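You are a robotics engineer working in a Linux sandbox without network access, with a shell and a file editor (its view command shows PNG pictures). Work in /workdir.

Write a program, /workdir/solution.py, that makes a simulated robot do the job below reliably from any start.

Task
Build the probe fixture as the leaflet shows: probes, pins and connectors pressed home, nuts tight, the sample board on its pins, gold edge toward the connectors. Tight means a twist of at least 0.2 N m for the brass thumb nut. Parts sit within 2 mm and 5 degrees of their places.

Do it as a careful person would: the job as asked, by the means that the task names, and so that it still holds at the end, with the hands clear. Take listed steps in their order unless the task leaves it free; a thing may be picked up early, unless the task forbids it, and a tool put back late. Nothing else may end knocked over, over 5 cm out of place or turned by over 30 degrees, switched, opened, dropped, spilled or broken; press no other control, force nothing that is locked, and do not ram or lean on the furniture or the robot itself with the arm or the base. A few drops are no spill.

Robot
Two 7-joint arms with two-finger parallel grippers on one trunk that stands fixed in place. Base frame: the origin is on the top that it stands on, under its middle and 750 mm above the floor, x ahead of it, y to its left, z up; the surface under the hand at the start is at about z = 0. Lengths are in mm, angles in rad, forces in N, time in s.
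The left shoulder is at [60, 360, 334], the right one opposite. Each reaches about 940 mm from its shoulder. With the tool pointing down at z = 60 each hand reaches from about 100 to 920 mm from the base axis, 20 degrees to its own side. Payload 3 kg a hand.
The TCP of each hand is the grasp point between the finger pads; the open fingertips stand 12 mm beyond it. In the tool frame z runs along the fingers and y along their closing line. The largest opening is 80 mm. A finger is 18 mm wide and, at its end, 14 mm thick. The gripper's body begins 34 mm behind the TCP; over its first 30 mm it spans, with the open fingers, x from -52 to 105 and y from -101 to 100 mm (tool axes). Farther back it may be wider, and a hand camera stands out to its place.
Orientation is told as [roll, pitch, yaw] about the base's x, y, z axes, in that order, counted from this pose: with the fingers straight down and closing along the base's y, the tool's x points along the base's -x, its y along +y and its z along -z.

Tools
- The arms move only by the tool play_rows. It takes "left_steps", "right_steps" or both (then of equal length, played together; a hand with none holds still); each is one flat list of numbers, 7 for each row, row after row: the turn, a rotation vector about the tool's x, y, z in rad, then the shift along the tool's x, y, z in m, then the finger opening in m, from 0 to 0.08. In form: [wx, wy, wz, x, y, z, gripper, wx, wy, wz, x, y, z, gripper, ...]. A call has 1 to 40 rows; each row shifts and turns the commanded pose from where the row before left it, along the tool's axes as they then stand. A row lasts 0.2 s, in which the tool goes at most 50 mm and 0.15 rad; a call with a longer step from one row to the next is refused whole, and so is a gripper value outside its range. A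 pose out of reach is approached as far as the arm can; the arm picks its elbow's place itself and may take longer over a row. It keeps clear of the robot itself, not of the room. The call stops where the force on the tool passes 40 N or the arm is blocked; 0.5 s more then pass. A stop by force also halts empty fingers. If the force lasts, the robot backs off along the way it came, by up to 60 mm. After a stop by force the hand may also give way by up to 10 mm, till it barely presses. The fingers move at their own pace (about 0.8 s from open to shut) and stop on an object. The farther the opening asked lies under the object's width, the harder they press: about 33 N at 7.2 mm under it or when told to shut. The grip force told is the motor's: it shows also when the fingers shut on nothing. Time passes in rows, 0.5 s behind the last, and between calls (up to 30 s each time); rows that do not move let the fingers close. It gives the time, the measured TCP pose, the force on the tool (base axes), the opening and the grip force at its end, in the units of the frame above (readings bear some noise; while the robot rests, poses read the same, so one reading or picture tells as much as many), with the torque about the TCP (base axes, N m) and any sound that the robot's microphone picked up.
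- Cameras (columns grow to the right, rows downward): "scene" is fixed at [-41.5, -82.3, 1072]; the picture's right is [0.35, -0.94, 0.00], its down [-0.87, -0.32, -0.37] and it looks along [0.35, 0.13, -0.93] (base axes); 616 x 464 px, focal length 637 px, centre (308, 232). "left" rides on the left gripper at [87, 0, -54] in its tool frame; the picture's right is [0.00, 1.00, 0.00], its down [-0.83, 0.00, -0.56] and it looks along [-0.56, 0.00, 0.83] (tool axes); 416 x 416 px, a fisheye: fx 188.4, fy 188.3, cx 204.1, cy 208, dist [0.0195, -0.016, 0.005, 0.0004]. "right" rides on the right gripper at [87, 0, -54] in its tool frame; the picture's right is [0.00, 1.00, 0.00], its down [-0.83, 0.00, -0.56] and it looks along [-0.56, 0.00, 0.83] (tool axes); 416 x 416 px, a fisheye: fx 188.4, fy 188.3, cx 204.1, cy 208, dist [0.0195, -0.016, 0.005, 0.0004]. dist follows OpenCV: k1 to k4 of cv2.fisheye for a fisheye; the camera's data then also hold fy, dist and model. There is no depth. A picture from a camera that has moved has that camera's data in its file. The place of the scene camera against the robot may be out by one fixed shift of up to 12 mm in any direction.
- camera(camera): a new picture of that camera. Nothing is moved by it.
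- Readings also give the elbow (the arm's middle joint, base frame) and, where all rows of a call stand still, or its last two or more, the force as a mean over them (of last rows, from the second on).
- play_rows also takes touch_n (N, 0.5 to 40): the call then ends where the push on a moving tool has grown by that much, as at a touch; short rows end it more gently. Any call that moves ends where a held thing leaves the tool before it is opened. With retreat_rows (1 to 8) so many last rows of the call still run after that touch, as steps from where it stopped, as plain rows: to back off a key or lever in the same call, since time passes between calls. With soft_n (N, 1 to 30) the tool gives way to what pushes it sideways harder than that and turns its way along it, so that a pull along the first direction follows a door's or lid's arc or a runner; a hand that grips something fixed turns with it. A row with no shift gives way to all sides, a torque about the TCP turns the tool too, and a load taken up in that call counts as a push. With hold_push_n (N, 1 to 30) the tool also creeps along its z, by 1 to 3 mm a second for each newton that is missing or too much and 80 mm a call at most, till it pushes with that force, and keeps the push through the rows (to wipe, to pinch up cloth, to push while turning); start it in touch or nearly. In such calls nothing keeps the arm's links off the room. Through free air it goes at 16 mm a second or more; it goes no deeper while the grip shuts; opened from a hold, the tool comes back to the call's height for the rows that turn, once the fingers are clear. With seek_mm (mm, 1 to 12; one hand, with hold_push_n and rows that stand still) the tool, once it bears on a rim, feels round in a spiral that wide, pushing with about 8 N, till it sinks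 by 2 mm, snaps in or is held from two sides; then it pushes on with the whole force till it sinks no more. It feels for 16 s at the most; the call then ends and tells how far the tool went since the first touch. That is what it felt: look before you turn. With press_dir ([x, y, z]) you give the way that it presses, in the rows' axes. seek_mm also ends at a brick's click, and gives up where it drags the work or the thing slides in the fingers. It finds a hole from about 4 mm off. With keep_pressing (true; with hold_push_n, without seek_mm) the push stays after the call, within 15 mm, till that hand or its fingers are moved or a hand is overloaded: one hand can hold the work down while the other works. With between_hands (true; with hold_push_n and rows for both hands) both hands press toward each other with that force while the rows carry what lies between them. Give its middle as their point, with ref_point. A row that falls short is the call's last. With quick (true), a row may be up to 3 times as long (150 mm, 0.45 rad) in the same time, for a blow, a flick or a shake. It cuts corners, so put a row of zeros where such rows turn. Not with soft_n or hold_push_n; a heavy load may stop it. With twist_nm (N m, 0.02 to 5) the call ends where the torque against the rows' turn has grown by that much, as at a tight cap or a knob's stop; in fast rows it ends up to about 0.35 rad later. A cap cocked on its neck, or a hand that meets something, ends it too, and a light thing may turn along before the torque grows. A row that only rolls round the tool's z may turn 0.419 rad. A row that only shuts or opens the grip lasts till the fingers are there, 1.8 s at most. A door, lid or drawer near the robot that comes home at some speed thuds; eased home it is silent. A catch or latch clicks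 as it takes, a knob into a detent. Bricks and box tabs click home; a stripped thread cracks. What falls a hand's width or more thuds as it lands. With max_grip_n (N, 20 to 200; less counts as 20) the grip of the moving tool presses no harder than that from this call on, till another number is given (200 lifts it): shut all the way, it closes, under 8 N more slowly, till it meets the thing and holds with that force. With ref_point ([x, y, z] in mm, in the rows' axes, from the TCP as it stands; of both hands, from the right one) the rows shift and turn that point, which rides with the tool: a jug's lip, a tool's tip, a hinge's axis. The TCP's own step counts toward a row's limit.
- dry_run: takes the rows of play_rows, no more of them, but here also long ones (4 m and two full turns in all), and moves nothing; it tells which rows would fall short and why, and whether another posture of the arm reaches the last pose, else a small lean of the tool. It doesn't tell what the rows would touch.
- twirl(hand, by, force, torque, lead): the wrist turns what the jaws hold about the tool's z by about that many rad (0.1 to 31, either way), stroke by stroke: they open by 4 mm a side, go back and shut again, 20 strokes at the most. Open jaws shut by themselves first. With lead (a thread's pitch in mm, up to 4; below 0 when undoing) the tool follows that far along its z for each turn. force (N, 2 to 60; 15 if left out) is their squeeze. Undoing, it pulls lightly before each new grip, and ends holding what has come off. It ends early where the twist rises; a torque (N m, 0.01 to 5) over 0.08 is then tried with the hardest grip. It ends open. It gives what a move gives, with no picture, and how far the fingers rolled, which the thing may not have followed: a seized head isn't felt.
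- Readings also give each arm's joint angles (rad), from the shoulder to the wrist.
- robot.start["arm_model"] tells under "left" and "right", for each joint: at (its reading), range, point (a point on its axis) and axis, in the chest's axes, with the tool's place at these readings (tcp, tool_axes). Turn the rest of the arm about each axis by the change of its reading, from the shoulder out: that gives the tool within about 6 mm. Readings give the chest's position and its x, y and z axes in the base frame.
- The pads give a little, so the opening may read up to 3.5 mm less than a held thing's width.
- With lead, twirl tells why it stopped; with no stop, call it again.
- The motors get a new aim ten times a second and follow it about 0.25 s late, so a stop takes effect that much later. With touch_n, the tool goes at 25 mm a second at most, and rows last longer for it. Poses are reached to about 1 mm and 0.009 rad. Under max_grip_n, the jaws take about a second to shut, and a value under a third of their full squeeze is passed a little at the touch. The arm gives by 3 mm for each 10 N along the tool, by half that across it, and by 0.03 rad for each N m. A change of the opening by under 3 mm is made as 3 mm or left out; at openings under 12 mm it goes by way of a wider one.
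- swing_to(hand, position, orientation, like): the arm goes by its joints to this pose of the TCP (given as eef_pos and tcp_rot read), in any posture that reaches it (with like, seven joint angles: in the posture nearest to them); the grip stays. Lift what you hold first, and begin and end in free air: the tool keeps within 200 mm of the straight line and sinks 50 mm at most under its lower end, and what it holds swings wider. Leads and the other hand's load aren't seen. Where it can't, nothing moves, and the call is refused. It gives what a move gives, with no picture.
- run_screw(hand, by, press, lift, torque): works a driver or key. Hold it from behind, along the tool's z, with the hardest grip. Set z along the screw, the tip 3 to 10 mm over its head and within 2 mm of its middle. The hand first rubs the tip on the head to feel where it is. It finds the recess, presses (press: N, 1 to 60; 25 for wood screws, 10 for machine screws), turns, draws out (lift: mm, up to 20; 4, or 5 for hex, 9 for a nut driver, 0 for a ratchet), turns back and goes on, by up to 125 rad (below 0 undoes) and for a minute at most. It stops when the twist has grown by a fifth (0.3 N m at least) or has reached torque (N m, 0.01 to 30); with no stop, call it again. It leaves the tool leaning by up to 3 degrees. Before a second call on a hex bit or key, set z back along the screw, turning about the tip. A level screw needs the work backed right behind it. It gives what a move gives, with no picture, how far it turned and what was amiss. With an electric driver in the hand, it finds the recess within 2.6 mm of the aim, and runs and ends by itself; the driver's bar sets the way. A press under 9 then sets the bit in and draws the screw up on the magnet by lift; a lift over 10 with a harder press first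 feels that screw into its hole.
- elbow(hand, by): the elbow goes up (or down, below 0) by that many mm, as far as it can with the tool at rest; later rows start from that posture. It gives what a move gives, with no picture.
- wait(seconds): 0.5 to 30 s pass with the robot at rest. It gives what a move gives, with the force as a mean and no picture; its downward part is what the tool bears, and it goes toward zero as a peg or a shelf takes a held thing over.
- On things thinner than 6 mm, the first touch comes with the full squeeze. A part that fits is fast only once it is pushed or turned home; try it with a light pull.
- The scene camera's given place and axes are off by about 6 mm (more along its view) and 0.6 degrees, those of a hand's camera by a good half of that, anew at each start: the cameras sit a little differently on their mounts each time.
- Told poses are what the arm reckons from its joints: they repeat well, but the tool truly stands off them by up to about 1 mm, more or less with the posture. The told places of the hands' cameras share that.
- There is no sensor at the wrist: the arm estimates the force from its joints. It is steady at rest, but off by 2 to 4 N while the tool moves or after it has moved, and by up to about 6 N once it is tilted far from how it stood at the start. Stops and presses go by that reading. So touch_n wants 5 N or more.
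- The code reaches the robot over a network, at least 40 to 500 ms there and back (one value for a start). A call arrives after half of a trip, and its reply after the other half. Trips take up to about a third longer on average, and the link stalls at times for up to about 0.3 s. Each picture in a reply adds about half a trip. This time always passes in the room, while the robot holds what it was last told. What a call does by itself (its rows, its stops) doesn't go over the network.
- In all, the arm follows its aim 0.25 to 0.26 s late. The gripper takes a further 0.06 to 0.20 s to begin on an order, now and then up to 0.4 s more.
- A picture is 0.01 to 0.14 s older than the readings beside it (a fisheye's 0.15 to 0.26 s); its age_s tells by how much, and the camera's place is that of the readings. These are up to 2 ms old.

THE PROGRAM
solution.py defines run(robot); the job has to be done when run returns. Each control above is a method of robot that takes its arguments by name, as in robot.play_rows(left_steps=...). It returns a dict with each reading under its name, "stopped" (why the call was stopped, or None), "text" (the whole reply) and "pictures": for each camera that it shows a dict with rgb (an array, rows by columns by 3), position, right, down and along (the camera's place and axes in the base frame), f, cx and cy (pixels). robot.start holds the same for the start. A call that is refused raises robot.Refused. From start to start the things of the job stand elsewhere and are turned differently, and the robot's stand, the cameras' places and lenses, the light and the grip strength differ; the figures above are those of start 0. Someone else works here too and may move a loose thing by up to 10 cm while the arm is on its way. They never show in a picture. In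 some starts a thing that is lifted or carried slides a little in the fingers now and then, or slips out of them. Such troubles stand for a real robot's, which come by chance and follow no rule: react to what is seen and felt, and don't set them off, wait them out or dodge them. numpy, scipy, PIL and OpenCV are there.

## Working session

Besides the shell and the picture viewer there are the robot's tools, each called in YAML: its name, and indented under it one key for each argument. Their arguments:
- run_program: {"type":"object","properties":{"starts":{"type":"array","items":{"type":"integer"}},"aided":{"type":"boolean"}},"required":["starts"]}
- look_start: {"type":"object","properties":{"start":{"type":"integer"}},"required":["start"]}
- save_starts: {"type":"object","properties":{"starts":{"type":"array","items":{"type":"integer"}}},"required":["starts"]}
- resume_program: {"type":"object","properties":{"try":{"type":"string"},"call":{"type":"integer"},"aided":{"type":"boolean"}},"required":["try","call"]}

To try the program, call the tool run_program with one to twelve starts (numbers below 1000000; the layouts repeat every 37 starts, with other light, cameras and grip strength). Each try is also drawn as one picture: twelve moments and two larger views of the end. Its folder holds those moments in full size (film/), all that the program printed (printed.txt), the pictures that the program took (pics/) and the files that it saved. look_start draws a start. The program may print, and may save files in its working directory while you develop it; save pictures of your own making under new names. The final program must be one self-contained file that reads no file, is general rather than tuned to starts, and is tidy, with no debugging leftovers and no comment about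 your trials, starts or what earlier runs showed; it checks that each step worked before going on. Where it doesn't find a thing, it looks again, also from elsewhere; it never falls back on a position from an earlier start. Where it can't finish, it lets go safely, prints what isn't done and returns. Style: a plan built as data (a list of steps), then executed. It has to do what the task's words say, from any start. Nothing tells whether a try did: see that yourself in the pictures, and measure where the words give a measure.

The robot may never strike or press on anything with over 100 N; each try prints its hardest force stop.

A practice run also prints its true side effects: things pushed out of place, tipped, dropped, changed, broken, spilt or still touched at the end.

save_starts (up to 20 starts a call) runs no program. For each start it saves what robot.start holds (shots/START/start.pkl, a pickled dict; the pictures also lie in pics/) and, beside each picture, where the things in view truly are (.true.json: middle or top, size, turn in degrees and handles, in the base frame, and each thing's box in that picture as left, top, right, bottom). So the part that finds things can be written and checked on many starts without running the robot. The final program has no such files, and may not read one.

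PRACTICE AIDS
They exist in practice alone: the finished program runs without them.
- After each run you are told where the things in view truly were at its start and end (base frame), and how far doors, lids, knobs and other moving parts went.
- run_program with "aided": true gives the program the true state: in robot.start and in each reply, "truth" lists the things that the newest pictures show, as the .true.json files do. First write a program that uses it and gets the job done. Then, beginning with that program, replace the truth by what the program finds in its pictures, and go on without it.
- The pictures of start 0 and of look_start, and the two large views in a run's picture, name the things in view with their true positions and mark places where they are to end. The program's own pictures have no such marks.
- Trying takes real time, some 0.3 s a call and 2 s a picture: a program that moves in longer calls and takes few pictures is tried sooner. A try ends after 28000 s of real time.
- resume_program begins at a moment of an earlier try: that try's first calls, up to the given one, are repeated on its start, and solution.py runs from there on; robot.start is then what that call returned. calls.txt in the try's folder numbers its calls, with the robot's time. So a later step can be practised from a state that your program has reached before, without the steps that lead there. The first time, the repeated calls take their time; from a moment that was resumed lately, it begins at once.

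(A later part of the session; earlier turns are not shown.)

```bash
cd /workdir/w && cat src/80_bench.py
```

```text
# ---------------------------------------------------------------- keeping track of the table

TABLE = 70, 540, -540, 660
LARGE = "base", "leaflet", "plate", "board", "tray"


class Unfinished(Exception):
    """The job can't be finished."""


def assembly(parts):
    """The base with these parts seated on it, as one kind of thing. Where the plate is on, that is its main body."""
    parts = sorted(parts, key=lambda part: part.kind.name != "plate")
    solids = [solid._replace(middle=part.seat(solid.middle)) for part in parts for solid in part.shape.solids]
    first = sum(part.kind.name == "plate" for part in parts)
    return replace(KINDS["base"], shape=Shape(*solids[:first], *BASE.solids, *solids[first:], step=4), shown=1 - len(parts) / 60)


class Bench:
    """The arms and what is known of the things before them. A thing with a score of zero is lost."""

    def __init__(self, robot):
        self.arms = [Arm(robot, "right"), Arm(robot, "left")]
        self.things, self.bulky = [], np.zeros((0, 3))

    def known(self, name=None, but=None):
        adrift = not any(t.score > 0 and t.kind.name == "base" for t in self.things)
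        return [t for t in self.things if t.score > 0 and not (t.seat and adrift) and t is not but and name in (None, t.kind.name)]

    @property
    def base(self):
        return self.known("base")[0]

    def surroundings(self, place, but=None):
        carried = [arm.held for arm in self.arms]
        return Surroundings(place, [thing for thing in self.known(but=but) if thing not in carried], self.bulky)

    def path(self, arm, target, lowest=CARRY):
        """The lowest route to the target that keeps the hand and its load off the leaflet."""
        points = hand(80, 80).cloud[::12]
        if arm.held:
            points = np.vstack([points, arm.grip.pose.inverse()(arm.held.shape.cloud[::5])])
        for height in (lowest, lowest + 60, lowest + 140):
            route = arm.route(target, height)
            if all(leaflet.gap(pose(points)).min() > 15 for leaflet in self.known("leaflet") for pose in route):
                break
        return [*route, *[target + rise * Z for rise in (60, 40, 20) if target.p[2] + rise < height], target, target]

    def park(self, arm, lowest=CARRY):
        if not arm.resting:
            if not arm.reaches(self.path(arm, arm.rest, lowest)):
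                arm.unwind()
            arm.play(self.path(arm, arm.rest, lowest))

    def try_travel(self, arm, target, onward=(), alone=True):
        """Takes the arm to the target, if it reaches that and the poses that follow."""
        for other in self.arms:
            if alone and other is not arm:
                self.park(other)
        if abs(arm.joints[2]) > 0.6:
            arm.unwind()
        path = self.path(arm, target)
        if not arm.reaches([*path, *onward]):
            arm.shunned.append([target, *onward][-1])
            return False
        arm.play(path)
        return True

    def travel(self, arm, target, onward=(), alone=True):
        if not self.try_travel(arm, target, onward, alone):
            raise Mishap(f"the {arm.side} arm doesn't reach the place in that posture")

    def look_at(self, point, earlier=()):
        """A list with a close view of a point, from a side that the earlier views leave out, if a hand gets there."""
        near, options = self.surroundings(point + 60 * Z), []
        lowest = 92 if all(self.known(name) for name in ("base", "plate", "board")) else 145
        for yaw, pitch, far in product(np.arange(12) * np.pi / 6, (0, 0.35), (90, 130, 180)):
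            R = tool_axes(yaw, pitch)
            pose = Pose(R, point - R @ [58 - 0.53 * far, 0, far])
            cost = far / 30 + pitch + near.cramp(hand(80, 80), pose + -20 * Z) + TOO_HARD * (pose.p[2] < lowest)
            cost += sum(5 * np.exp(-length(pose(MOUNT.p) - view.eye.p) / 50) for view in earlier)
            for arm in self.arms:
                effort = length(pose.p - arm.aim.p) / 300 + 0.5 * abs(arm.bearing(pose)[1] - arm.bearing(arm.aim)[1])
                options.append((cost + effort + arm.strain(pose) + 100 * bool(arm.held), arm, pose))
        for _, arm, pose in sorted(options, key=lambda option: option[0])[:8]:
            arm.opening = 0 if arm.held else 80
            if self.try_travel(arm, pose):
                return [arm.look()]
        return []

    def sweep(self, shift=0):
        """Views of the whole table, taken with the free hands."""
        views = []
        for arm in [arm for arm in self.arms if not arm.held]:
            shots, arm.opening = [], 80
            for i, y in enumerate(np.arange(590, 140, -110) if arm.sign > 0 else np.arange(-510, 160, 110)):
                if self.try_travel(arm, Pose(tool_axes(0, 0.2), (315 + 90 * ((i + shift) % 2), y, CARRY))):
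                    shots.append(arm.shoot())
            if arm.white is None:
                arm.mount, arm.white = calibrate([picture for picture, _, _ in shots])
            views += [arm.view(*shot) for shot in shots]
        return views

    def missing(self, kind):
        return kind.count - len(self.known(kind.name))

    def note(self, thing):
        thing.kind = KINDS[thing.kind.name]
        thing.shape = LEAFLET_STAND if thing.kind.name == "leaflet" else thing.kind.shape
        self.things.append(straighten(thing))

    def locate(self, kinds, views, area, levels):
        """Notes the missing things of these kinds that the views show: first those that are easy to tell."""
        for kind, tray in product(kinds, self.known("tray")):
            for place in kind.racks:
                thing = Thing(kind.shape, tray.pose @ Pose(p=place), kind, Stance(np.eye(3), 0, 0, place[2]))
                if self.missing(kind) and not any(overlap(thing, other) for other in self.known()):
                    if settle(thing, nearest(views, thing.middle), self.known(), 1.0).score > 0.22:
                        self.note(thing)
        examined = []
        for stances in (slice(1), slice(None)):
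            doubtful = []
            for kind in kinds:
                where = (400, 640, -400, 400) if kind.name == "leaflet" else area
                for thing in find(kind, self.missing(kind), views, where, levels, self.known(), kind.stances[stances], self.plausible):
                    if self.missing(kind) and (certain(thing, views) or kind.name == "leaflet"):
                        self.note(thing)
                    elif not any(other.kind is kind and overlap(thing, other) for other in examined):
                        doubtful.append(thing)
            for thing in sorted(doubtful, key=lambda thing: -thing.score):
                if self.missing(thing.kind) and not any(overlap(thing, other) for other in self.known()):
                    examined.append(thing)
                    self.look_closer(thing, views)

    def plausible(self, thing):
        """Whether the thing is clear of the robot's trunk, and has something to rest on."""
        cloud = thing.pose(thing.shape.cloud)
        if min(length(arm.columns - thing.middle[:2]).min() for arm in self.arms) < 120:
            return False
        return (cloud[:, 2].min() < 5 or thing.kind.name in LARGE or any(other.gap(cloud).min() < 4 for other in self.known())
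                or any(length(self.bulky - thing.middle) < 30))

    def look_closer(self, thing, views):
        """Notes a doubtful thing as two closer views show it, if they do."""
        count = len(views)
        for _ in range(2):
            views += self.look_at(thing.middle, views)
        area, level = around(thing.middle, 25), thing.shape.lowest(thing.pose)
        for thing in find(thing.kind, len(views) > count, views, area, [level], self.known(), thing.kind.stances, self.plausible)[:1]:
            self.note(thing)

    def hunt(self, kind, place):
        """Looks for one more thing of a kind, near a place and then ever farther from it."""
        place, views, missing = np.array([*place[:2], 20]), [], self.missing(kind)
        levels = (12, 45, 80) if kind.name in LARGE else (4, 37, 70)[:2 + any(t.seat for t in self.known("plate"))]
        for reach, ring, count in ((50, 0, 2), (170, 90, 4), (330, 220, 6), (1200, 0, 0)):
            for angle in np.arange(count) * 2 * np.pi / max(1, count):
                spot = place + ring * np.array([np.cos(angle), np.sin(angle), 0])
                views += self.look_at(np.clip(spot, (130, -480, 0), (460, 600, 50)), views)
            views += [] if count else self.sweep(1)
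            area = np.clip(around(place, reach), np.repeat(TABLE[::2], 2), np.repeat(TABLE[1::2], 2))
            self.locate([kind], views, area, levels)
            if self.missing(kind) < missing:
                return
        raise Unfinished(f"the {kind.name} wasn't found")

    def survey(self):
        for arm in self.arms:
            self.park(arm, lowest=340)
        views = self.sweep()
        self.bulky = find_bulky(views, (90, 620, -700, 800))
        self.locate([KINDS[name] for name in LARGE], views, TABLE, [17])
        if not self.known("base"):
            self.hunt(KINDS["base"], (300, 100))
        area = TABLE
        for tray in self.known("tray"):
            area = np.clip(around(tray.middle, 260), (70, 70, -700, -700), (540, 540, 700, 700))
            for x, y in ((-55, 10), (-55, 90), (55, 90), (55, 10)):
                views += self.look_at(tray.pose((x, y, 15)), views)
        self.locate([kind for kind in KINDS.values() if kind.name not in LARGE], views, area, [5])
        for kind in KINDS.values():
            while kind.grips and self.missing(kind):
                self.hunt(kind, self.known("tray")[0].pose((0, 70, 0)) if self.known("tray") else (350, -100))

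    def find_lost(self):
        """Looks again for whatever is no longer where it was thought to be."""
        for thing in sorted((t for t in self.things if t.score == 0), key=lambda thing: thing.kind.name != "base"):
            self.hunt(assembly([t for t in self.things if t.seat]) if thing.kind.name == "base" else thing.kind, thing.middle)
            self.things.remove(thing)
            self.move_base(self.base.pose)

    def move_base(self, pose):
        self.base.pose = pose
        for thing in self.things:
            if thing.seat:
                thing.pose = pose @ thing.seat

    def check_base(self, view, but=None):
        """Fits the base to a new view."""
        cover = [plate for plate in self.known("plate", but) if plate.seat]
        kind, others = assembly(cover), [t for t in self.known(but=self.base) if t not in cover]
        level = Pose(turn(self.base.pose.yaw * Z), self.base.pose.p * [1, 1, 0])
        tried = []
        for step in (0, 3, 8):
            rough = polish(kind.shape, FLAT, level.R[None], level(kind.shape.middle)[None], [view], step)[0] if step else level
            pose = fit(kind.shape, rough, [view], [0, 0, 0.02, 2, 2, 0.4], others)
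            tried.append((match(Thing(kind.shape, pose, kind), [view], others), pose))
            if tried[-1][0] > SURE:
                break
        score, pose = max(tried, key=lambda trial: trial[0])
        if score < 0.23:
            self.base.score = 0
            raise Mishap("the base isn't where it was")
        self.move_base(pose)
```

```bash
cd /workdir/w && cat src/85_job.py src/90_plan.py
```

```text
# ---------------------------------------------------------------- the skills

THREAD_PITCH, STROKE = 1.5, 3.2


def likeliest(misses):
    """Where a narrow hole most likely lies, across and along the fingers' closing line, after these misses."""
    grid = np.dstack(np.meshgrid(*[np.linspace(-3, 3, 61)] * 2))
    chance = np.exp(-1.3 * length(grid / (0.9, 0.55)))
    for miss in misses:
        chance *= 1 - 0.92 * np.exp(-(length(grid - miss) / 0.7) ** 4)
    return grid.reshape(-1, 2)[blur(chance, 4).argmax()]


class Job(Bench):
    """What the robot does with the parts. Each skill checks its result and raises Mishap if it is amiss."""

    def creep(self, arm, target, step=10):
        """Goes on to the target till something is touched twice. Tells whether it got about there."""
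        for _ in range(2):
            if not arm.go(target, step=step, touch_n=6)[0] or length(arm.pose.p - target.p) < 2:
                return True
        return length(arm.pose.p - target.p) < 4

    def grasp(self, arm, thing, grip, play, giver=None):
        """Checks the thing's place from close by, goes in and shuts the fingers on it."""
        tool = thing.pose @ grip.pose
        back = -55 * tool.R[:, 2]
        arm.opening = grip.width + play
        self.travel(arm, tool + back, [tool], alone=not giver)
        view, others = arm.look(), self.known(but=thing)
        if giver:
            others = [Thing(hand(round(giver.gap), round(giver.gap)), giver.pose)]
        doubt = [0.01, 0.01, 0.01, 1.5, 1.5, 1.5] if giver else [0.01, 0.01, 0.1, 3, 3, 0.5]
        thing.pose = fit(thing.shape, thing.pose, [view], doubt, others)
        if not giver and match(thing, [view], others) < 0.45 * min(thing.score, 0.5):
            thing.score = 0
            raise Mishap(f"the {thing.kind.name} isn't where it was")
        target = thing.pose @ grip.pose
        reached = self.creep(arm, target + back * 0.6) and self.creep(arm, target)
        if reached:
            arm.shut()
        if not reached or not (2 if grip.cost is None else grip.width - 3.5) < arm.gap < grip.width + 2.5:
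            arm.shunned.append(tool)
            arm.open(grip.width + play)
            arm.go(arm.aim + back * min(1, length(arm.pose.p - (tool + back).p) / 55), step=15)
            thing.score *= bool(giver)
            raise Mishap(f"the fingers didn't get hold of the {thing.kind.name}")
        off = target.inverse()(arm.pose.p) * [1, 0, 1]
        arm.held, arm.grip = thing, grip._replace(pose=grip.pose @ Pose(p=off), width=min(grip.width, round(arm.gap) + 2))

    def check_hold(self, arm, view):
        """Fits the held part to a new view, since it may have slid or turned between the pads. Tells whether it could."""
        thing, tool, tried = arm.held, arm.pose, []
        views, fingers = [view.bare], [Thing(hand(arm.grip.width + 1, arm.grip.width + 1), tool)]
        for slide, swing in product((0, 3, 6, 9, -3, -6), [0] if thing.kind.round else (0, 0.12, -0.12, 0.25, -0.25)):
            moved = bool(slide or swing)
            doubt = [0, 0, 0, 0.2, 0.3] if thing.kind.round else [2e-4 * thing.shape.radius, 0.03, 0.01, 1, 0.4]
            pose = thing.pose.turned(swing * tool.R[:, 1], tool.p) + -slide * Z
            for _ in range(1 + (thing.kind.name in LARGE)):
                pose = fit(thing.shape, pose, views, [*doubt, 0.3 + moved], fingers, tool.R, tool.p)
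            tried.append((match(replace(thing, pose=pose), views, fingers) - 0.05 * moved, pose))
        score, pose = max(tried, key=lambda trial: trial[0])
        if score > 0.15:
            thing.pose, arm.grip = pose, arm.grip._replace(pose=pose.inverse() @ tool)
        return score > 0.15

    def release(self, arm):
        arm.open(max(arm.gap + 7, 18))
        arm.go(arm.aim + 50 * Z, step=20)

    def hand_over(self, way):
        giver, taker, thing = way.pick.arm, way.place.arm, way.thing
        self.travel(giver, way.tool)
        self.check_hold(giver, giver.look())
        thing.pose = thing.pose @ way.twin
        giver.grip = giver.grip._replace(pose=way.twin.inverse() @ giver.grip.pose)
        self.grasp(taker, thing, way.place.grip, 10, giver)
        giver.open(giver.gap + 7)
        giver.go(giver.aim + -70 * giver.aim.R[:, 2], step=15)
        return taker

    def set_down(self, arm):
        """Lays the held part on a free spot of the table."""
        thing, grip, options = arm.held, arm.grip, []
        taken = np.vstack([self.bulky, *[other.pose(other.shape.cloud[::4]) for other in self.known(but=thing)]])
        spots = np.array(list(product(spread(130, 440, 25), spread(-420, 520, 25))))
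        room = np.array([length(taken[:, :2] - spot).min() for spot in spots]) - thing.shape.radius
        merit = np.minimum(room, 70) - 0.04 * length(spots - arm.pose.p[:2]) - 0.1 * np.abs(spots[:, 1])
        levels = [Pose(), Pose(thing.pose.R), Pose(turn(-tilt_of(-arm.pose.R[:, 2])) @ thing.pose.R)]
        level = min(levels, key=lambda pose: pose(thing.shape.middle)[2] - thing.shape.lowest(pose) + tilt_cost(pose @ grip.pose) / 2)
        for i in best_apart(merit - merit.min(), spots, 60, 6):
            poses = [Pose(spin.R @ level.R, [*spots[i], 0] - spin.R @ level.R @ thing.shape.middle) for spin in spins(12)]
            poses = [pose + -min(pose(thing.shape.cloud)[:, 2].min(), hand(20, 20).lowest(pose @ grip.pose) - 1) * Z for pose in poses]
            for hold in holds([arm], grip, poses, self.surroundings(poses[0].p, thing), (7,)):
                options.append((hold.cost - 0.2 * merit[i], hold.pose @ grip.pose))
        for _, tool in sorted(options, key=lambda option: option[0]):
            if self.try_travel(arm, tool + 50 * Z, [tool]):
                self.creep(arm, tool + -2 * Z, step=3)
                self.release(arm)
                thing.score = 0
                return
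        raise Unfinished(f"there is no free spot for the {thing.kind.name}")

    def choose(self, things, seat):
        """The cheapest way to bring one of the things to the seat. Easy ways are sought first."""
        at_seat = self.surroundings(seat.p + 20 * Z)
        for bound in (3, 6, 11, 20, 2 * TOO_HARD):
            way = Way(bound, None, None)
            for thing in things:
                other = best_way(self.arms, thing, seat, self.surroundings(thing.middle, thing), at_seat, way.cost)
                way = other if other.thing else way
            if way.thing:
                return way
        for arm in self.arms:
            arm.shunned.clear()
        things[0].score = 0
        raise Mishap(f"the fingers find no room around the {things[0].kind.name}")

    def fetch(self, step):
        """Takes a part of the step's kind in a grip that suits its seat. Tells which arm has it, if one has."""
        seat = self.base.pose @ step.seat
        if all(thing.seat for thing in self.known(step.part)):
            self.hunt(KINDS[step.part], (self.known("tray") + [self.base])[0].middle)
        loose = [thing for thing in self.known(step.part) if not thing.seat]
        in_the_way = [thing for thing in loose if (abs(self.base.pose.inverse()(thing.middle)) < BASE.halves[0] * [1, 1, 9]).all()]
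        way = self.choose(in_the_way or loose, seat)
        arm, way.thing.pose = way.pick.arm, way.pick.pose
        self.grasp(arm, way.thing, way.pick.grip, way.pick.play)
        arm.go(arm.aim + 30 * Z, step=10)
        if not way.place:
            self.set_down(arm)
            raise Mishap(f"the {step.part} was laid where it can be gripped better")
        return self.hand_over(way) if way.tool else arm

    def touch_down(self, arm, step, home):
        """Lifts the held part clear and lowers it toward home till it touches. Tells how high it stays."""
        top = home + (step.entry + 3) * Z
        arm.play([arm.aim + max(0, top.p[2] - arm.aim.p[2]) * Z, top, top], step=8)
        arm.go(home + (step.rest - 1.5) * Z, step=step.pace, touch_n=6)
        return arm.pose.p[2] - home.p[2]

    def peck(self, arm, step, home):
        """Touches down around home till the part sinks in deeper than on the rim. Tells whether it did."""
        across = unit(np.cross(home.R[:, 1], Z))
        axes, misses, heights = np.array([across, np.cross(Z, across)]), [], [step.entry + 0.7]
        for last in np.arange(10) == 9:
            shift = misses[np.argmin(heights[1:])] if last else likeliest(misses)
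            heights.append(self.touch_down(arm, step, home + shift @ axes))
            if heights[-1] < np.median(heights[:-1]) - (0.7 if last else 1.2):
                return True
            misses.append(axes @ (arm.pose.p - home.p))
        return False

    def press_in(self, arm, step, home, width):
        """Finds the hole and presses the part into it. Tells whether it was heard to snap home."""
        if not self.peck(arm, step, home):
            return False
        entered = arm.pose
        snapped = "snap" in arm.shove(step.push, entered.p[2] - home.p[2]) or "snap" in arm.seek(step.push, width)
        arm.go(entered + (arm.pose.p - entered.p)[2] * Z, strict=False)
        return snapped

    def slip_on(self, arm, step, home, width):
        """Lowers the part over its studs or pins, feeling for them if it stops high. Tells whether it went down."""
        slack = min(5, step.entry / 3)
        if self.touch_down(arm, step, home) > slack / 2:
            arm.seek(step.push, width)
        return arm.pose.p[2] - home.p[2] < slack and length((arm.pose.p - home.p)[:2]) < width + 2

    def catch_thread(self, arm, step, home, _):
        """Sets the nut on its stud and gives it a first turn. Tells whether it then withstands a light pull."""
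        if not self.peck(arm, step, home):
            return False
        self.stroke(arm, self.free_turn(arm, arm.held.pose, arm.grip), strict=False)
        return arm.go(arm.aim + 5 * Z, step=1, touch_n=6)[0]

    def insert(self, arm, step):
        """Brings the held part over its seat and puts it on. Tells whether it went home."""
        thing, seat = arm.held, self.base.pose @ step.seat
        twins = [seat @ twin for twin in thing.kind.twins]
        if step.rest:
            twins = sorted(twins, key=lambda pose: -self.free_turn(arm, pose, arm.grip))[:6]
        options = holds([arm], arm.grip, twins, self.surroundings(seat.p + 20 * Z), (7,))
        if not options or not thing.kind.goes_on_in(arm.grip):
            return False
        seat = self.base.pose.inverse() @ options[0].pose

        def over(height):
            return self.base.pose @ (seat + height * Z) @ arm.grip.pose

        def hidden(tool):
            """The share of the base that the part hides from the camera."""
            inward = arm.grip.pose @ tool.inverse()
            return np.isfinite(thing.shape.entries(arm.grip.pose(MOUNT.p), (inward @ self.base.pose)(BASE.core))).any(1).mean()

        def align():
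            """Finds the part and the base anew. Tells whether the part still hangs as it should."""
            view = arm.look()
            sound = self.check_hold(arm, view) or thing.kind.name not in LARGE
            if sound and hidden(arm.pose) < 0.6:
                self.check_base(view)
            return sound

        high = CARRY - over(0).p[2]
        lookouts = [(over(high) + aside * self.base.pose.R[:, 1], abs(aside) / 50) for aside in (0, 90, -90, 130, -130)]
        lookout, _ = min(lookouts, key=lambda option: option[1] + arm.strain(option[0]) + 10 * hidden(option[0]))
        self.travel(arm, lookout, [over(high), over(0)])
        if not align():
            return False
        if length(over(high).p - arm.aim.p) > 15:
            arm.go(over(high))
        for width in (3, 4, 6):
            arm.go(over(step.entry + 9), step=20)
            if align() and step.seating(self, arm, step, over(0), width):
                thing.seat = seat + step.rest * Z
                return True
            arm.go(arm.aim + max(0, (over(step.entry + 5).p - arm.aim.p)[2]) * Z, step=8)
        return False

    def as_seen(self, thing, views):
        """A part that should be on its seat, as the views show it there or a little higher."""
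        self.check_base(views[-1], thing)
        others = self.known(but=thing)
        seen = [replace(thing, pose=fit(thing.shape, thing.pose + rise * Z, views, [0.01, 0.01, 0.02, 0.5, 0.5, 2], others))
                for rise in (0, 3.5, 7)]
        return max((replace(one, score=match(one, views, others)) for one in seen), key=lambda one: one.score)

    def check_level(self, arm, thing):
        """Checks in a picture, and in doubt in two more, that the part lies right down on its seat."""
        views = [arm.look()]
        for doubts in range(3):
            views += self.look_at(thing.middle, views) if doubts else []
            seen = self.as_seen(thing, views)
            if seen.score > 0.2 and length(seen.middle - thing.middle) < 2:
                return
        thing.pose, thing.score, thing.seat = seen.pose, seen.score * (seen.score > SURE), None
        raise Mishap(f"the {thing.kind.name} doesn't sit on its seat")

    def leave(self, arm):
        """Lets go of a seated part and checks that it stays. A small one is felt for if it is hard to see."""
        thing, tool, width = arm.held, arm.aim, arm.gap
        self.release(arm)
        if thing.kind.name in LARGE:
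            self.check_level(arm, thing)
        elif self.as_seen(thing, [arm.look()]).score < 0.2:
            self.creep(arm, tool)
            arm.shut()
            if abs(arm.gap - width) > 2.5:
                thing.score, thing.seat = 0, None
            self.release(arm)
            if not thing.seat:
                raise Mishap(f"the {thing.kind.name} didn't stay on its seat")

    def mount(self, step):
        """Puts a part of the step's kind on its seat, unless one is there. Tells which it is."""
        for thing in self.known(step.part):
            place = self.base.pose.inverse() @ thing.pose
            if step.rest and not thing.seat and not any(arm.held for arm in self.arms) and place.R[2, 2] > 0.98:
                if length((place.p - step.seat.p)[:2]) < 3:
                    thing.seat = step.seat + max(0, place.p[2] - step.seat.p[2]) * Z
            if thing.seat and length((thing.seat.p - step.seat.p)[:2]) < 1:
                return thing
        arm = next((arm for arm in self.arms if arm.held), None) or self.fetch(step)
        thing = arm.held
        if not self.insert(arm, step):
            self.set_down(arm)
            raise Mishap(f"the {step.part} didn't go home")
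        self.leave(arm)
        return thing

    def free_turn(self, arm, pose, grip):
        """How far the arm can turn a nut clockwise from this pose on, in this grip."""
        leaflets = Surroundings(pose.p, self.known("leaflet"), self.bulky)
        for angle in np.arange(0, STROKE + 0.1, 0.2):
            tool = pose.turned(-angle * Z, pose.p) @ grip.pose
            if arm.strain(tool) + leaflets.cramp(hand(25, 35), tool) > 3:
                return max(0, angle - 0.2)
        return STROKE

    def stroke(self, arm, angle, lead=THREAD_PITCH, pace=ROLL - 0.005, **options):
        """Turns the tool clockwise about the nut, sinking with the thread. Tells whether the twist stopped it."""
        start, axis = arm.aim, (arm.aim @ arm.grip.pose.inverse()).p
        turns = np.linspace(0, angle, int(abs(angle) / pace) + 2)[1:]
        poses = [start.turned(-a * Z, axis) + -a * lead / (2 * np.pi) * Z for a in turns]
        return arm.play([*poses, poses[-1]], **options)[0]

    def screw_on(self, step):
        """Puts a nut on its stud and runs it down, stroke by stroke, till the twist shows that it is tight."""
        nut, options = self.mount(step), []
        for arm, spin, grip in product(self.arms, nut.kind.twins, nut.kind.grips[:1]):
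            tool = Pose(spin.R, nut.pose.p) @ grip.pose
            angle = self.free_turn(arm, Pose(spin.R, nut.pose.p), grip)
            twist = arm.bearing(tool)[2] - angle / 2
            options.append((abs(twist) / 3 - angle + length(arm.aim.p - tool.p) / 1000, arm, grip, tool.R, angle))
        _, arm, grip, R, angle = min(options, key=lambda option: option[0])
        if angle < 0.6:
            raise Unfinished("the hand has no room to turn the nut")

        def start():
            return Pose(R, nut.pose(grip.pose.p))

        def take_hold():
            """Opens the fingers, turns them back and shuts them anew. Tells whether the nut is between them."""
            arm.opening = 35
            back = np.linspace(arm.bearing(start())[1] - arm.bearing(arm.aim)[1], 0, 9)
            arm.play([arm.aim, *[start().turned(-a * Z, nut.pose.p) for a in back[:: 1 if back[0] > 0.4 else 8]], start()])
            arm.shut()
            return abs(arm.gap - grip.width) < 2.5

        arm.opening = 35
        self.travel(arm, start() + 30 * Z, [start()])
        self.check_base(arm.look())
        arm.grip, stops, turned, down, tight = grip, 0, 0, False, False
        reached = self.creep(arm, start())
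        while reached and turned < 55 and take_hold():
            if stops >= (3 if down else 5):
                self.stroke(arm, 0.6, 0, pace=0.1, strict=False)
                tight = True
                break
            if stops or turned > 42:
                stopped = self.stroke(arm, 0.6, 0, pace=0.1, twist_nm=0.23)
            else:
                stopped = self.stroke(arm, angle, THREAD_PITCH * (not down), twist_nm=0.3)
            done = max(0.3, arm.bearing(start())[1] - arm.bearing(arm.pose)[1])
            stops, turned = (stops + 1) * stopped, turned + done
            nut.seat = Pose(p=np.maximum(step.seat.p, nut.seat.p - done * THREAD_PITCH / (2 * np.pi) * Z))
            down = nut.seat.p[2] == step.seat.p[2]
            self.move_base(self.base.pose)
        self.release(arm)
        if tight:
            nut.seat = step.seat
            self.move_base(self.base.pose)
        if not (tight and down):
            self.check_level(arm, nut)
        if not tight:
            raise Mishap("the nut doesn't get tight")

    def do(self, step):
        """Does a step. After a Mishap it finds what is lost and tries again, every third time from the arms' rest."""
        for attempt in range(1, 13):
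            try:
                for arm in self.arms * (attempt % 3 == 0):
                    self.park(arm)
                self.find_lost()
                return step.skill(self, step) if step.part else step.skill(self)
            except Mishap as mishap:
                print(f"{step.name}: {mishap}.")
        raise Unfinished("it failed again and again")

    def clear_away(self):
        """Lays down whatever is still held and takes both hands away."""
        for arm in self.arms:
            try:
                if arm.held:
                    self.set_down(arm)
                self.park(arm)
            except (Mishap, Unfinished) as trouble:
                print(f"While clearing away: {trouble}.")


# ---------------------------------------------------------------- the plan

# seat: where the part's foot ends, in the base's frame; seating: how it is brought there from above;
# entry: how far above the seat it first meets the fixture; push: the force to seat it (N);
# rest: how high it stays till it is turned; pace: the length of a row while it feels its way down.
Step = namedtuple("Step", "name skill part seat seating entry push rest pace", defaults=(None, None, None, 0, 0, 0, 2))


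def mount(part, x, y, level, seating, skill=Job.mount, **how):
    return Step(f"the {part} at ({x}, {y})", skill, part, Pose(p=(x, y, level)), seating, **how)


PLAN = [
    Step("finding the parts", Job.survey),
    *[mount(f"{colour} probe", x, y, 36, Job.press_in, entry=10, push=17) for colour, places in SOCKETS.items() for x, y in places],
    *[mount("pin", x, y, 36, Job.press_in, entry=10, push=25) for x, y in BUSHINGS],
    mount("grey connector", -45, -66, 37, Job.press_in, entry=10.5, push=26),
    mount("green connector", 45, -66, 37, Job.press_in, entry=10.5, push=26),
    *[mount("spacer", x, y, 35, Job.slip_on, entry=44, push=8, pace=4) for x, y in STUDS],
    mount("plate", 0, 20, 64, Job.slip_on, entry=30, push=10, pace=4),
    *[mount("nut", x, y, 69, Job.catch_thread, Job.screw_on, entry=10, rest=8, pace=1) for x, y in STUDS],
    mount("board", 0, 20, 83, Job.slip_on, entry=11, push=6),
]


def run(robot):
    job, left = Job(robot), list(PLAN)
    try:
        while left:
            job.do(left[0])
            left.pop(0)
    except (Unfinished, robot.Refused) as reason:
        print(f"Stopped, because {reason}. Not done: {'; '.join(step.name for step in left)}.")
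    job.clear_away()
    if not left:
        print("The fixture is built.")
```

```bash
cd /workdir/w && cat src/40_view.py src/50_match.py
```

```text
# ---------------------------------------------------------------- pictures

def pick_up(image, pixels):
    """The image's values at fractional pixel places; zero outside it."""
    flat = np.float32(pixels).reshape(-1, 2)
    padded = np.vstack([flat, np.zeros((1024 - len(flat) % 1024, 2), np.float32)]).reshape(-1, 1024, 2)
    values = cv2.remap(image, padded, None, cv2.INTER_LINEAR)
    return values.reshape(-1, *image.shape[2:])[:len(flat)].reshape(pixels.shape[:-1] + image.shape[2:])


def blur(image, width):
    return cv2.GaussianBlur(image, (0, 0), width)


def eye_of(picture):
    axes = np.array([picture["right"], picture["down"], picture["along"]]).T
    return Pose(Rotation.from_matrix(axes).as_matrix(), picture["position"])


@lru_cache(None)
def pixel_grid(height, width):
    return np.float32(np.dstack(np.meshgrid(np.arange(width), np.arange(height))))


class View:
    """One picture of a hand's fisheye camera, with the place that it was taken from."""

    def __init__(self, picture, eye, white=(190, 190, 190)):
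        self.eye, self.rgb, self.white = eye, np.float32(picture["rgb"]), np.float32(white)
        self.focal = np.float32([picture["f"], picture["fy"]])
        self.centre = np.float32([picture["cx"], picture["cy"]])
        self.dist = [float(k) for k in picture["dist"]]
        self.pixels = pixel_grid(*self.rgb.shape[:2])
        self.clear = np.float32(length(self.pixels - self.centre) < 0.485 * self.rgb.shape[1])
        self.bare = self

    def project(self, points):
        q = (np.float32(points) - np.float32(self.eye.p)) @ np.float32(self.eye.R)
        across = np.hypot(q[..., 0], q[..., 1]) + 1e-6
        angle = np.arctan2(across, q[..., 2])
        square, (k1, k2, k3, k4) = angle * angle, self.dist
        bent = angle * (1 + square * (k1 + square * (k2 + square * (k3 + square * k4))))
        return q[..., :2] * (bent / across)[..., None] * self.focal + self.centre

    def rays(self, pixels):
        flat = (pixels - self.centre) / self.focal
        angle = bent = length(flat)[..., None]
        for _ in range(3):
            angle = bent / (1 + sum(k * angle ** (2 * i + 2) for i, k in enumerate(self.dist)))
        return np.concatenate([unit(flat) * np.sin(angle), np.cos(angle)], -1) @ self.eye.R.T

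    def cover(self, shape, pose, grow=1.5):
        """Leaves out the part of the picture that this shape hides; the whole is kept as bare."""
        self.bare = copy(self)
        coarse = self.pixels[1::3, 1::3]
        inward = pose.inverse()
        far = inward(self.eye.p + 1000 * self.rays(coarse.reshape(-1, 2)))
        free = np.isinf(shape.entries(inward(self.eye.p), far, grow)).all(1).reshape(coarse.shape[:2])
        self.clear = self.clear * (cv2.resize(np.float32(free), self.clear.shape[::-1]) > 0.7)

    def sees(self, points):
        return pick_up(self.clear, self.project(points)) > 0.99

    @lru_cache(24)
    def lines(self, width):
        """The direction of the local edge, as a doubled angle; of length one on a clear edge."""
        if width:
            return blur(self.lines(0), width)
        log = np.log(self.rgb + 10)
        gx, gy = (cv2.Scharr(log, -1, *d, scale=1 / 32) for d in ((1, 0), (0, 1)))
        xx, yy, xy = (cv2.transform(square, np.full((1, 3), 1 / 3)) for square in (gx * gx, gy * gy, gx * gy))
        return np.dstack([xx - yy, 2 * xy]) / (xx + yy + FAINT_EDGE ** 2)[..., None]

    @lru_cache(1)
    def busy(self, width):
        """How rich in edges each pixel's surroundings are."""
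        return blur(cv2.magnitude(*cv2.split(self.lines(1.0))), width)

    @lru_cache(36)
    def colour(self, name, width):
        """How well each pixel has the named colour, from zero to one."""
        if width:
            return blur(self.colour(name, 0), width)
        red, blue, red_leeway, blue_leeway, least, most = COLOURS[name]
        r, g, b = cv2.split(np.log((self.rgb + 10) / (self.white + 10)))
        off, light = ((r - g - red) / red_leeway) ** 2 + ((b - g - blue) / blue_leeway) ** 2, np.exp(10 * cv2.max(r, cv2.max(g, b)))
        return 1 / (1 + off * off * off + least ** 10 / light + light / most ** 10)


@dataclass(eq=False)
class Thing:
    shape: Shape
    pose: Pose
    kind: Kind = None
    stance: Stance = None
    score: float = 1.0
    seat: Pose = None

    @property
    def middle(self):
        return self.pose(self.shape.middle)

    def gap(self, points):
        return self.shape.gap(self.pose.inverse()(points))


def unhidden(view, points, things):
    """Which points the view shows, with these things in the way."""
    seen = view.sees(points)
    ways = unit(points - view.eye.p)
    for thing in things:
        near = seen & (length(np.cross(ways, thing.middle - view.eye.p)) < thing.shape.radius)
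        if near.any():
            inward = thing.pose.inverse()
            seen[near] = (thing.shape.entries(inward(view.eye.p), inward(points[near]), -0.4) >= 1).all(1)
    return seen


def trace(view, shape, pose, others=()):
    """The visible edge points of a placed shape, their pixels, the normals there and their edges' numbers."""
    points, directions, facing = shape.outline(pose.inverse()(view.eye.p)[None])
    points, directions = pose(points[facing]), directions[facing] @ pose.R.T
    pixels = view.project(points)
    along = view.project(points + directions) - pixels
    scale = view.focal[0] / length(points - view.eye.p)
    keep = unhidden(view, points, [Thing(shape, pose), *others]) & (length(along) > 0.25 * scale)
    return points[keep], pixels[keep], unit(along[keep])[:, ::-1] * [-1, 1], shape.groups[facing[0]][keep]


def edge_offsets(view, pixels, normals, window):
    """How far along each normal the picture's edge lies, and how clear it is there."""
    places = np.arange(-int(5 * window) - 2, int(5 * window) + 3) / 2
    profile = pick_up(view.rgb, pixels[:, None] + places[:, None] * normals[:, None])
    change = profile[:, 2:] - profile[:, :-2]
    slope = length(change)
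    clearness = np.tanh(slope / (length(profile[:, 1:-1]) + 20) / (2 * FAINT_EDGE))
    left, middle, right = slope[:, :-2], slope[:, 1:-1], slope[:, 2:]
    merit = ((middle >= left) & (middle > right)) * (clearness * slope ** 0.3)[:, 1:-1]
    best = np.argmax(merit * np.exp(-0.5 * (places[2:-2] / window) ** 2), 1)
    at = np.arange(len(best)), best
    nudge = 0.25 * (right - left)[at] / (2 * middle - left - right + 1e-6)[at]
    offsets = places[2:-2][best] + np.clip(nudge, -0.5, 0.5)
    lines = pick_up(view.lines(0), pixels + offsets[:, None] * normals)
    return offsets, np.clip(agreement(lines, normals), 0, 1) * (merit[at] > 0)


def agreement(lines, normals):
    nx, ny = normals[..., 0], normals[..., 1]
    return lines[..., 0] * (nx * nx - ny * ny) + lines[..., 1] * 2 * nx * ny


def fit(shape, pose, views, doubt, others=(), axes=np.eye(3), pivot=None):
    """Moves a pose till the shape's edges lie on those of the views.

    doubt tells how far it may be off: three turns about the pivot and three shifts, in the given axes.
    """
    pivot = pose(shape.middle) if pivot is None else pivot
    doubt, moved = np.array(doubt, float), np.zeros(6)
    for window in (2.5, 1.8, 1.2, 0.9, 0.9):
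        normal, target = np.eye(6), -moved
        for view in views:
            points, pixels, normals, _ = trace(view, shape, pose, others)
            if len(points) < 4:
                continue
            offsets, clearness = edge_offsets(view, pixels, normals, window)
            pull = ((view.project(points[:, None] + np.eye(3) / 2) - pixels[:, None]) * normals[:, None]).sum(-1) * 2
            slopes = np.hstack([np.cross(points - pivot, pull) @ axes, pull @ axes]) * doubt
            weights = clearness / (1 + (offsets / (0.6 * window)) ** 2) / window ** 2
            normal = normal + slopes.T @ (slopes * weights[:, None])
            target = target + slopes.T @ (offsets * weights)
        step = np.linalg.solve(normal, target)
        moved += step
        vector, shift = (step * doubt).reshape(2, 3) @ axes.T
        pose, pivot = pose.turned(vector, pivot) + shift, pivot + shift
    return pose


def weighted(views, middles):
    """Each view with the numbers of the places that it is among the nearest to, and its weight for them."""
    ranges = np.zeros((len(views), len(middles)), np.float32)
    for view, row in zip(views, ranges):
        row += length(middles - view.eye.p)
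        near = np.flatnonzero(row < 400)
        row[near] *= np.where(view.sees(middles[near]), 1, 3)
    least = ranges.min(0)
    for view, row in zip(views, ranges):
        weight = (least / row) ** 2
        near = np.flatnonzero(weight > 0.4)
        for start in range(0, len(near), 2000):
            yield view, near[start:start + 2000], weight[near[start:start + 2000]]


def colour_share(shape, R, middles, views, width, count=20):
    """For many poses at once: how much of the shape's colours the views show there."""
    shares = 1.0
    for name in dict.fromkeys(shape.tints):
        spots = shape.spots[shape.tints == name] - np.float32(shape.middle)
        spots = spots[np.linspace(0, len(spots) - 1, min(len(spots), count)).astype(int)]
        sums = np.zeros((2, len(R)))
        for view, at, weight in weighted(views, middles):
            pixels = view.project(spots @ np.float32(R[at]).transpose(0, 2, 1) + middles[at, None])
            seen = pick_up(view.clear, pixels)
            sums[:, at] += weight * np.array([pick_up(view.colour(name, width), pixels) * seen, 0.8 * seen + 0.2]).sum(2)
        shares = shares * (sums[0] / sums[1] + (0 if name == shape.solids[0].colour else 0.7))
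    return shares


def edge_share(shape, R, middles, views, width, count):
    """For many poses at once: how well about so many points of the shape's edges match the views."""
    sums = np.zeros((2, len(R)))
    for view, at, weight in weighted(views, middles):
        axes = np.float32(R[at]).transpose(0, 2, 1)
        origin = np.float32(middles[at] - R[at] @ shape.middle)[:, None]
        eyes = ((np.float32(view.eye.p) - origin) @ np.float32(R[at]))[:, 0]
        points, directions, facing = shape.outline(eyes, 1 + len(shape.edges) // count)
        pixels = view.project(points @ axes + origin)
        along = unit(view.project((points + directions) @ axes + origin) - pixels)
        seen = facing * pick_up(view.clear, pixels)
        agreed = -agreement(pick_up(view.lines(width), pixels), along)
        sums[:, at] += weight * np.array([agreed * seen, 0.8 * seen + 0.2 * facing]).sum(2)
    return sums[0] / (sums[1] + 1e-6) + 0.1


def match(thing, views, others=()):
    """How well a placed thing explains the views, from zero to one. A missing edge or colour weighs heavily."""
    shape, pose = thing.shape, thing.pose
    edges, colours, most = np.zeros((2, shape.groups[-1] + 1)), {}, 0
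    for view in views:
        weight = (100 / length(view.eye.p - thing.middle)) ** 2
        _, pixels, normals, groups = trace(view, shape, pose, others)
        offsets, clearness = edge_offsets(view, pixels, normals, 1.0)
        np.add.at(edges[0], groups, weight * clearness * np.exp(-0.7 * offsets ** 2))
        np.add.at(edges[1], groups, weight)
        most = max(most, len(groups) / len(shape.edges))
        tints, fronts = shape.tints_seen(pose.inverse()(view.eye.p))
        spots, seen = pose(shape.spots), unhidden(view, pose(fronts), others)
        for name in set(tints[seen]) - {""}:
            shown = pick_up(view.colour(name, 0), view.project(spots[seen & (tints == name)]))
            colours[name] = colours.get(name, 0) + weight * np.array([shown.sum(), len(shown)])
    if not colours or not edges.any():
        return 0.0
    shares = [(np.sqrt(got * total).sum() / total.sum()) ** 2 for got, total in (edges, np.transpose(list(colours.values())))]
    return np.prod(shares) * min(1, most / 0.15) / thing.kind.shown


def calibrate(pictures):
    """From pictures of an open hand: its camera's place in the tool frame, and the gripper's colour."""
    view = View({**pictures[0], "rgb": np.median([picture["rgb"] for picture in pictures], 0)}, MOUNT)
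    shifts = np.array(list(product(np.arange(-10, 10.1, 1.0), repeat=3)))
    tried = PADS, np.tile(np.eye(3), (len(shifts), 1, 1)), PADS.middle + shifts, [view], 1.0
    rough = Pose(p=shifts[np.argmax(edge_share(*tried, 100) * colour_share(*tried))])
    pads = fit(PADS, rough, [view], [0.004] * 3 + [3] * 3, pivot=MOUNT.p)
    return pads.inverse() @ MOUNT, pick_up(blur(view.rgb, 5), view.project(np.array([22, 0, -52])))


# ---------------------------------------------------------------- finding things

SURE = 0.41


def nearest(views, point, count=4):
    """The views that show a point best."""
    ranked = sorted((view for view in views if view.sees(point)), key=lambda view: length(view.eye.p - point))
    return [view for view in ranked[:count] if length(view.eye.p - point) < 2.4 * length(ranked[0].eye.p - point)]


def best_apart(scores, points, apart, count):
    """The numbers of the best scores whose points lie apart."""
    chosen, scores = [], scores.copy()
    while len(chosen) < count and len(scores) and scores.max() > 0:
        chosen.append(scores.argmax())
        scores[length(points - points[chosen[-1]]) < apart] = 0
    return chosen


def seen_from_all(views, points, image_of):
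    """The mean, over the nearest views, of what a map made from each view shows at the points."""
    sums = np.zeros((2, len(points)))
    for view, at, weight in weighted(views, points):
        pixels = view.project(points[at])
        sums[:, at] += weight * pick_up(view.clear, pixels) * np.array([pick_up(image_of(view), pixels), 1 + 0 * at])
    return sums[0] / (sums[1] + 0.05)


def promising(shape, middles, views, others):
    """The free places where the views show the shape's main colour and some edges; lone patches first."""
    reach, tint = min(12, round(np.sort(shape.halves[0])[1] / 3, 1)), shape.solids[0].colour
    merit = seen_from_all(views, middles, lambda view: view.colour(tint, reach))
    merit *= np.tanh(8 * seen_from_all(views, middles, lambda view: view.busy(2.5 * reach)))
    middles, merit = middles[merit > 0.12], merit[merit > 0.12]
    if shape.radius < 50 and len(middles):
        merit *= 1.1 - seen_from_all(views, middles, lambda view: view.colour(tint, 12))
    middles = middles[np.argsort(-merit)]
    for other in others:
        near = np.flatnonzero(length(middles - other.middle) < other.shape.radius + 4)
        middles = np.delete(middles, near[other.gap(middles[near]) < 2], 0)
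    return middles[:8000 if tint in ("grey", "steel") else 1200]


def polish(shape, stance, R, middles, views, step):
    """Improves rough poses by trying many around each of them, in ever smaller steps."""
    free = np.array([stance.lean, stance.lean, stance.period > 0, 1, 1, 1.5 * (stance.level is None)])
    trials = np.random.default_rng(0).normal(size=(int(20 * free.sum()), 6)) * free
    trials[0] = 0
    for size in step * np.array([0.8, 0.55, 0.35, 0.2]):
        tried_R = turn(trials[:, :3] * size / shape.radius) @ R[:, None]
        tried_middles = middles[:, None] + trials[:, 3:] * size
        tried = shape, tried_R.reshape(-1, 3, 3), tried_middles.reshape(-1, 3), views, round(1 + size) / 2
        best = np.arange(len(R)), (edge_share(*tried, 130) * colour_share(*tried)).reshape(len(R), -1).argmax(1)
        R, middles = tried_R[best], tried_middles[best]
    return [Pose(axes, middle - axes @ shape.middle) for axes, middle in zip(R, middles)]


def settle(thing, views, others, shift=3.0):
    """Fits a resting thing to the views, and scores it anew. A tipped thing loses by reaching into others."""
    lean, rise = 0.1 * thing.stance.lean, shift if thing.stance.level is None else 0.7
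    thing.pose = fit(thing.shape, thing.pose, views, [lean, lean, 0.2, shift, shift, rise], others)
    thing.score = match(thing, views, others)
    for other in others:
        if thing.pose.R[2, 2] < 0.9 and length(other.middle - thing.middle) < other.shape.radius + thing.shape.radius:
            thing.score *= np.exp(-6 * (other.gap(thing.pose(thing.shape.cloud)) < -1.5).mean())
    return thing


def straighten(thing):
    """Lays a thing that is nearly level quite level. A round one is turned so that its y axis is level."""
    pose, axis = thing.pose, thing.pose.R[:, 2]
    if thing.kind.round and abs(axis[2]) < 0.999:
        level = unit(np.cross(Z, axis))
        pose = Pose(np.array([np.cross(level, axis), level, axis]).T, pose.p)
    tilt = min((tilt_of(way) for way in (*pose.R.T, *-pose.R.T) if way[2] > 0.5), key=length)
    thing.pose = pose.turned(-tilt, thing.middle) if length(tilt) * thing.shape.radius < 1.6 else pose
    return thing


def search(kind, stance, count, views, area, levels, others):
    """Candidates for a kind of thing in one stance, in an area (least and most x, then y), at about these levels."""
    shape = kind.shape.from_above(stance.axes)
    step = float(np.clip(shape.radius / 9, 2.5, 7))
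    lift = -((kind.shape.cloud - shape.middle) @ stance.axes.T)[:, 2].min()
    heights = lift + np.array(levels if stance.level is None else [stance.level])
    middles = np.array(list(product(spread(*area[:2], step), spread(*area[2:], step), heights)))
    yaws = spread(-stance.period / 2, stance.period / 2, 1.8 * step / shape.radius)
    middles = promising(shape, middles, views, others)
    if not len(middles):
        return []
    R, middles = np.tile(turn(yaws[:, None] * Z) @ stance.axes, (len(middles), 1, 1)), np.repeat(middles, len(yaws), 0)
    width = round(step) / 2
    if len(R) > 5000:
        rough = (colour_share(shape, R, middles, views, width, 8) if shape.radius > 50
                 else edge_share(shape, R, middles, views, width, 24))
        kept = np.argsort(-rough)[:5000]
        R, middles = R[kept], middles[kept]
    scores = colour_share(shape, R, middles, views, width) * edge_share(shape, R, middles, views, width, 100)
    keys = np.hstack([middles * [1, 1, 0.3], R[:, :, 0] * shape.radius / 2, R[:, :, 2] * shape.radius / 2])
    best = best_apart(scores, keys, 3.5 * step, 2 * count + (2 if shape.radius > 50 else 12))
    poses = polish(shape, stance, R[best], middles[best], views, step) if best else []
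    if abs(stance.axes[2, 2]) < 0.1:
        poses += [pose.turned(np.pi * Z, pose(shape.middle)) for pose in poses[:2 * count]]
    things = [Thing(kind.shape, pose, kind, stance) for pose in poses]
    return [settle(thing, nearest(views, thing.middle), others) for thing in things]


def overlap(one, other):
    """Whether two things claim the same space."""
    if length(one.middle - other.middle) > one.shape.radius + other.shape.radius:
        return False
    return any((b.gap(a.pose(a.shape.core)) < 0).mean() > 0.2 for a, b in ((one, other), (other, one)))


def certain(thing, views):
    """Whether a thing matches well, and was seen twice from near enough for its size."""
    ranges = np.array([length(view.eye.p - thing.middle) for view in views if view.sees(thing.middle)]) - 1.5 * thing.shape.radius
    return thing.score >= SURE and (ranges < 170).any() and (ranges < 235).sum() >= 2


def find(kind, count, views, area, levels, others, stances, plausible):
    """Plausible things of a kind, best first. Later stances are tried only while fewer than count are certain."""
    candidates, best = [], []
    for stance in stances:
        sure = [thing for thing in best if certain(thing, views)]
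        if len(sure) >= count:
            break
        candidates += filter(plausible, search(kind, stance, count - len(sure), views, area, levels, [*others, *sure]))
        best = []
        for thing in sorted(candidates, key=lambda thing: -thing.score):
            if thing.score >= thing.stance.least and len(best) < count + 2 and not any(overlap(thing, t) for t in [*best, *others]):
                best.append(thing)
    return sorted(best, key=lambda thing: not certain(thing, views))


def find_bulky(views, area):
    """Points on what else stands on the table: dark bins, which are tall, and cloth."""
    xs, ys = spread(*area[:2], 8), spread(*area[2:], 8)
    grid = np.array(list(product(xs, ys, [40.0])))
    dark, cloth = (seen_from_all(views, grid, lambda view: view.colour(name, 0)) for name in ("black", "cloth"))
    taken = cv2.morphologyEx(np.uint8(dark + cloth > 0.55).reshape(len(xs), -1), cv2.MORPH_OPEN, np.ones((6, 6)))
    count, labels = cv2.connectedComponents(taken)
    patches = [labels.ravel() == label for label in range(1, count)]
    return np.vstack([np.zeros((0, 3))] + [grid[patch] + rise * Z for patch in patches
                                           for rise in ((5, 40, 75) if dark[patch].mean() > 0.2 else (5,))])
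```

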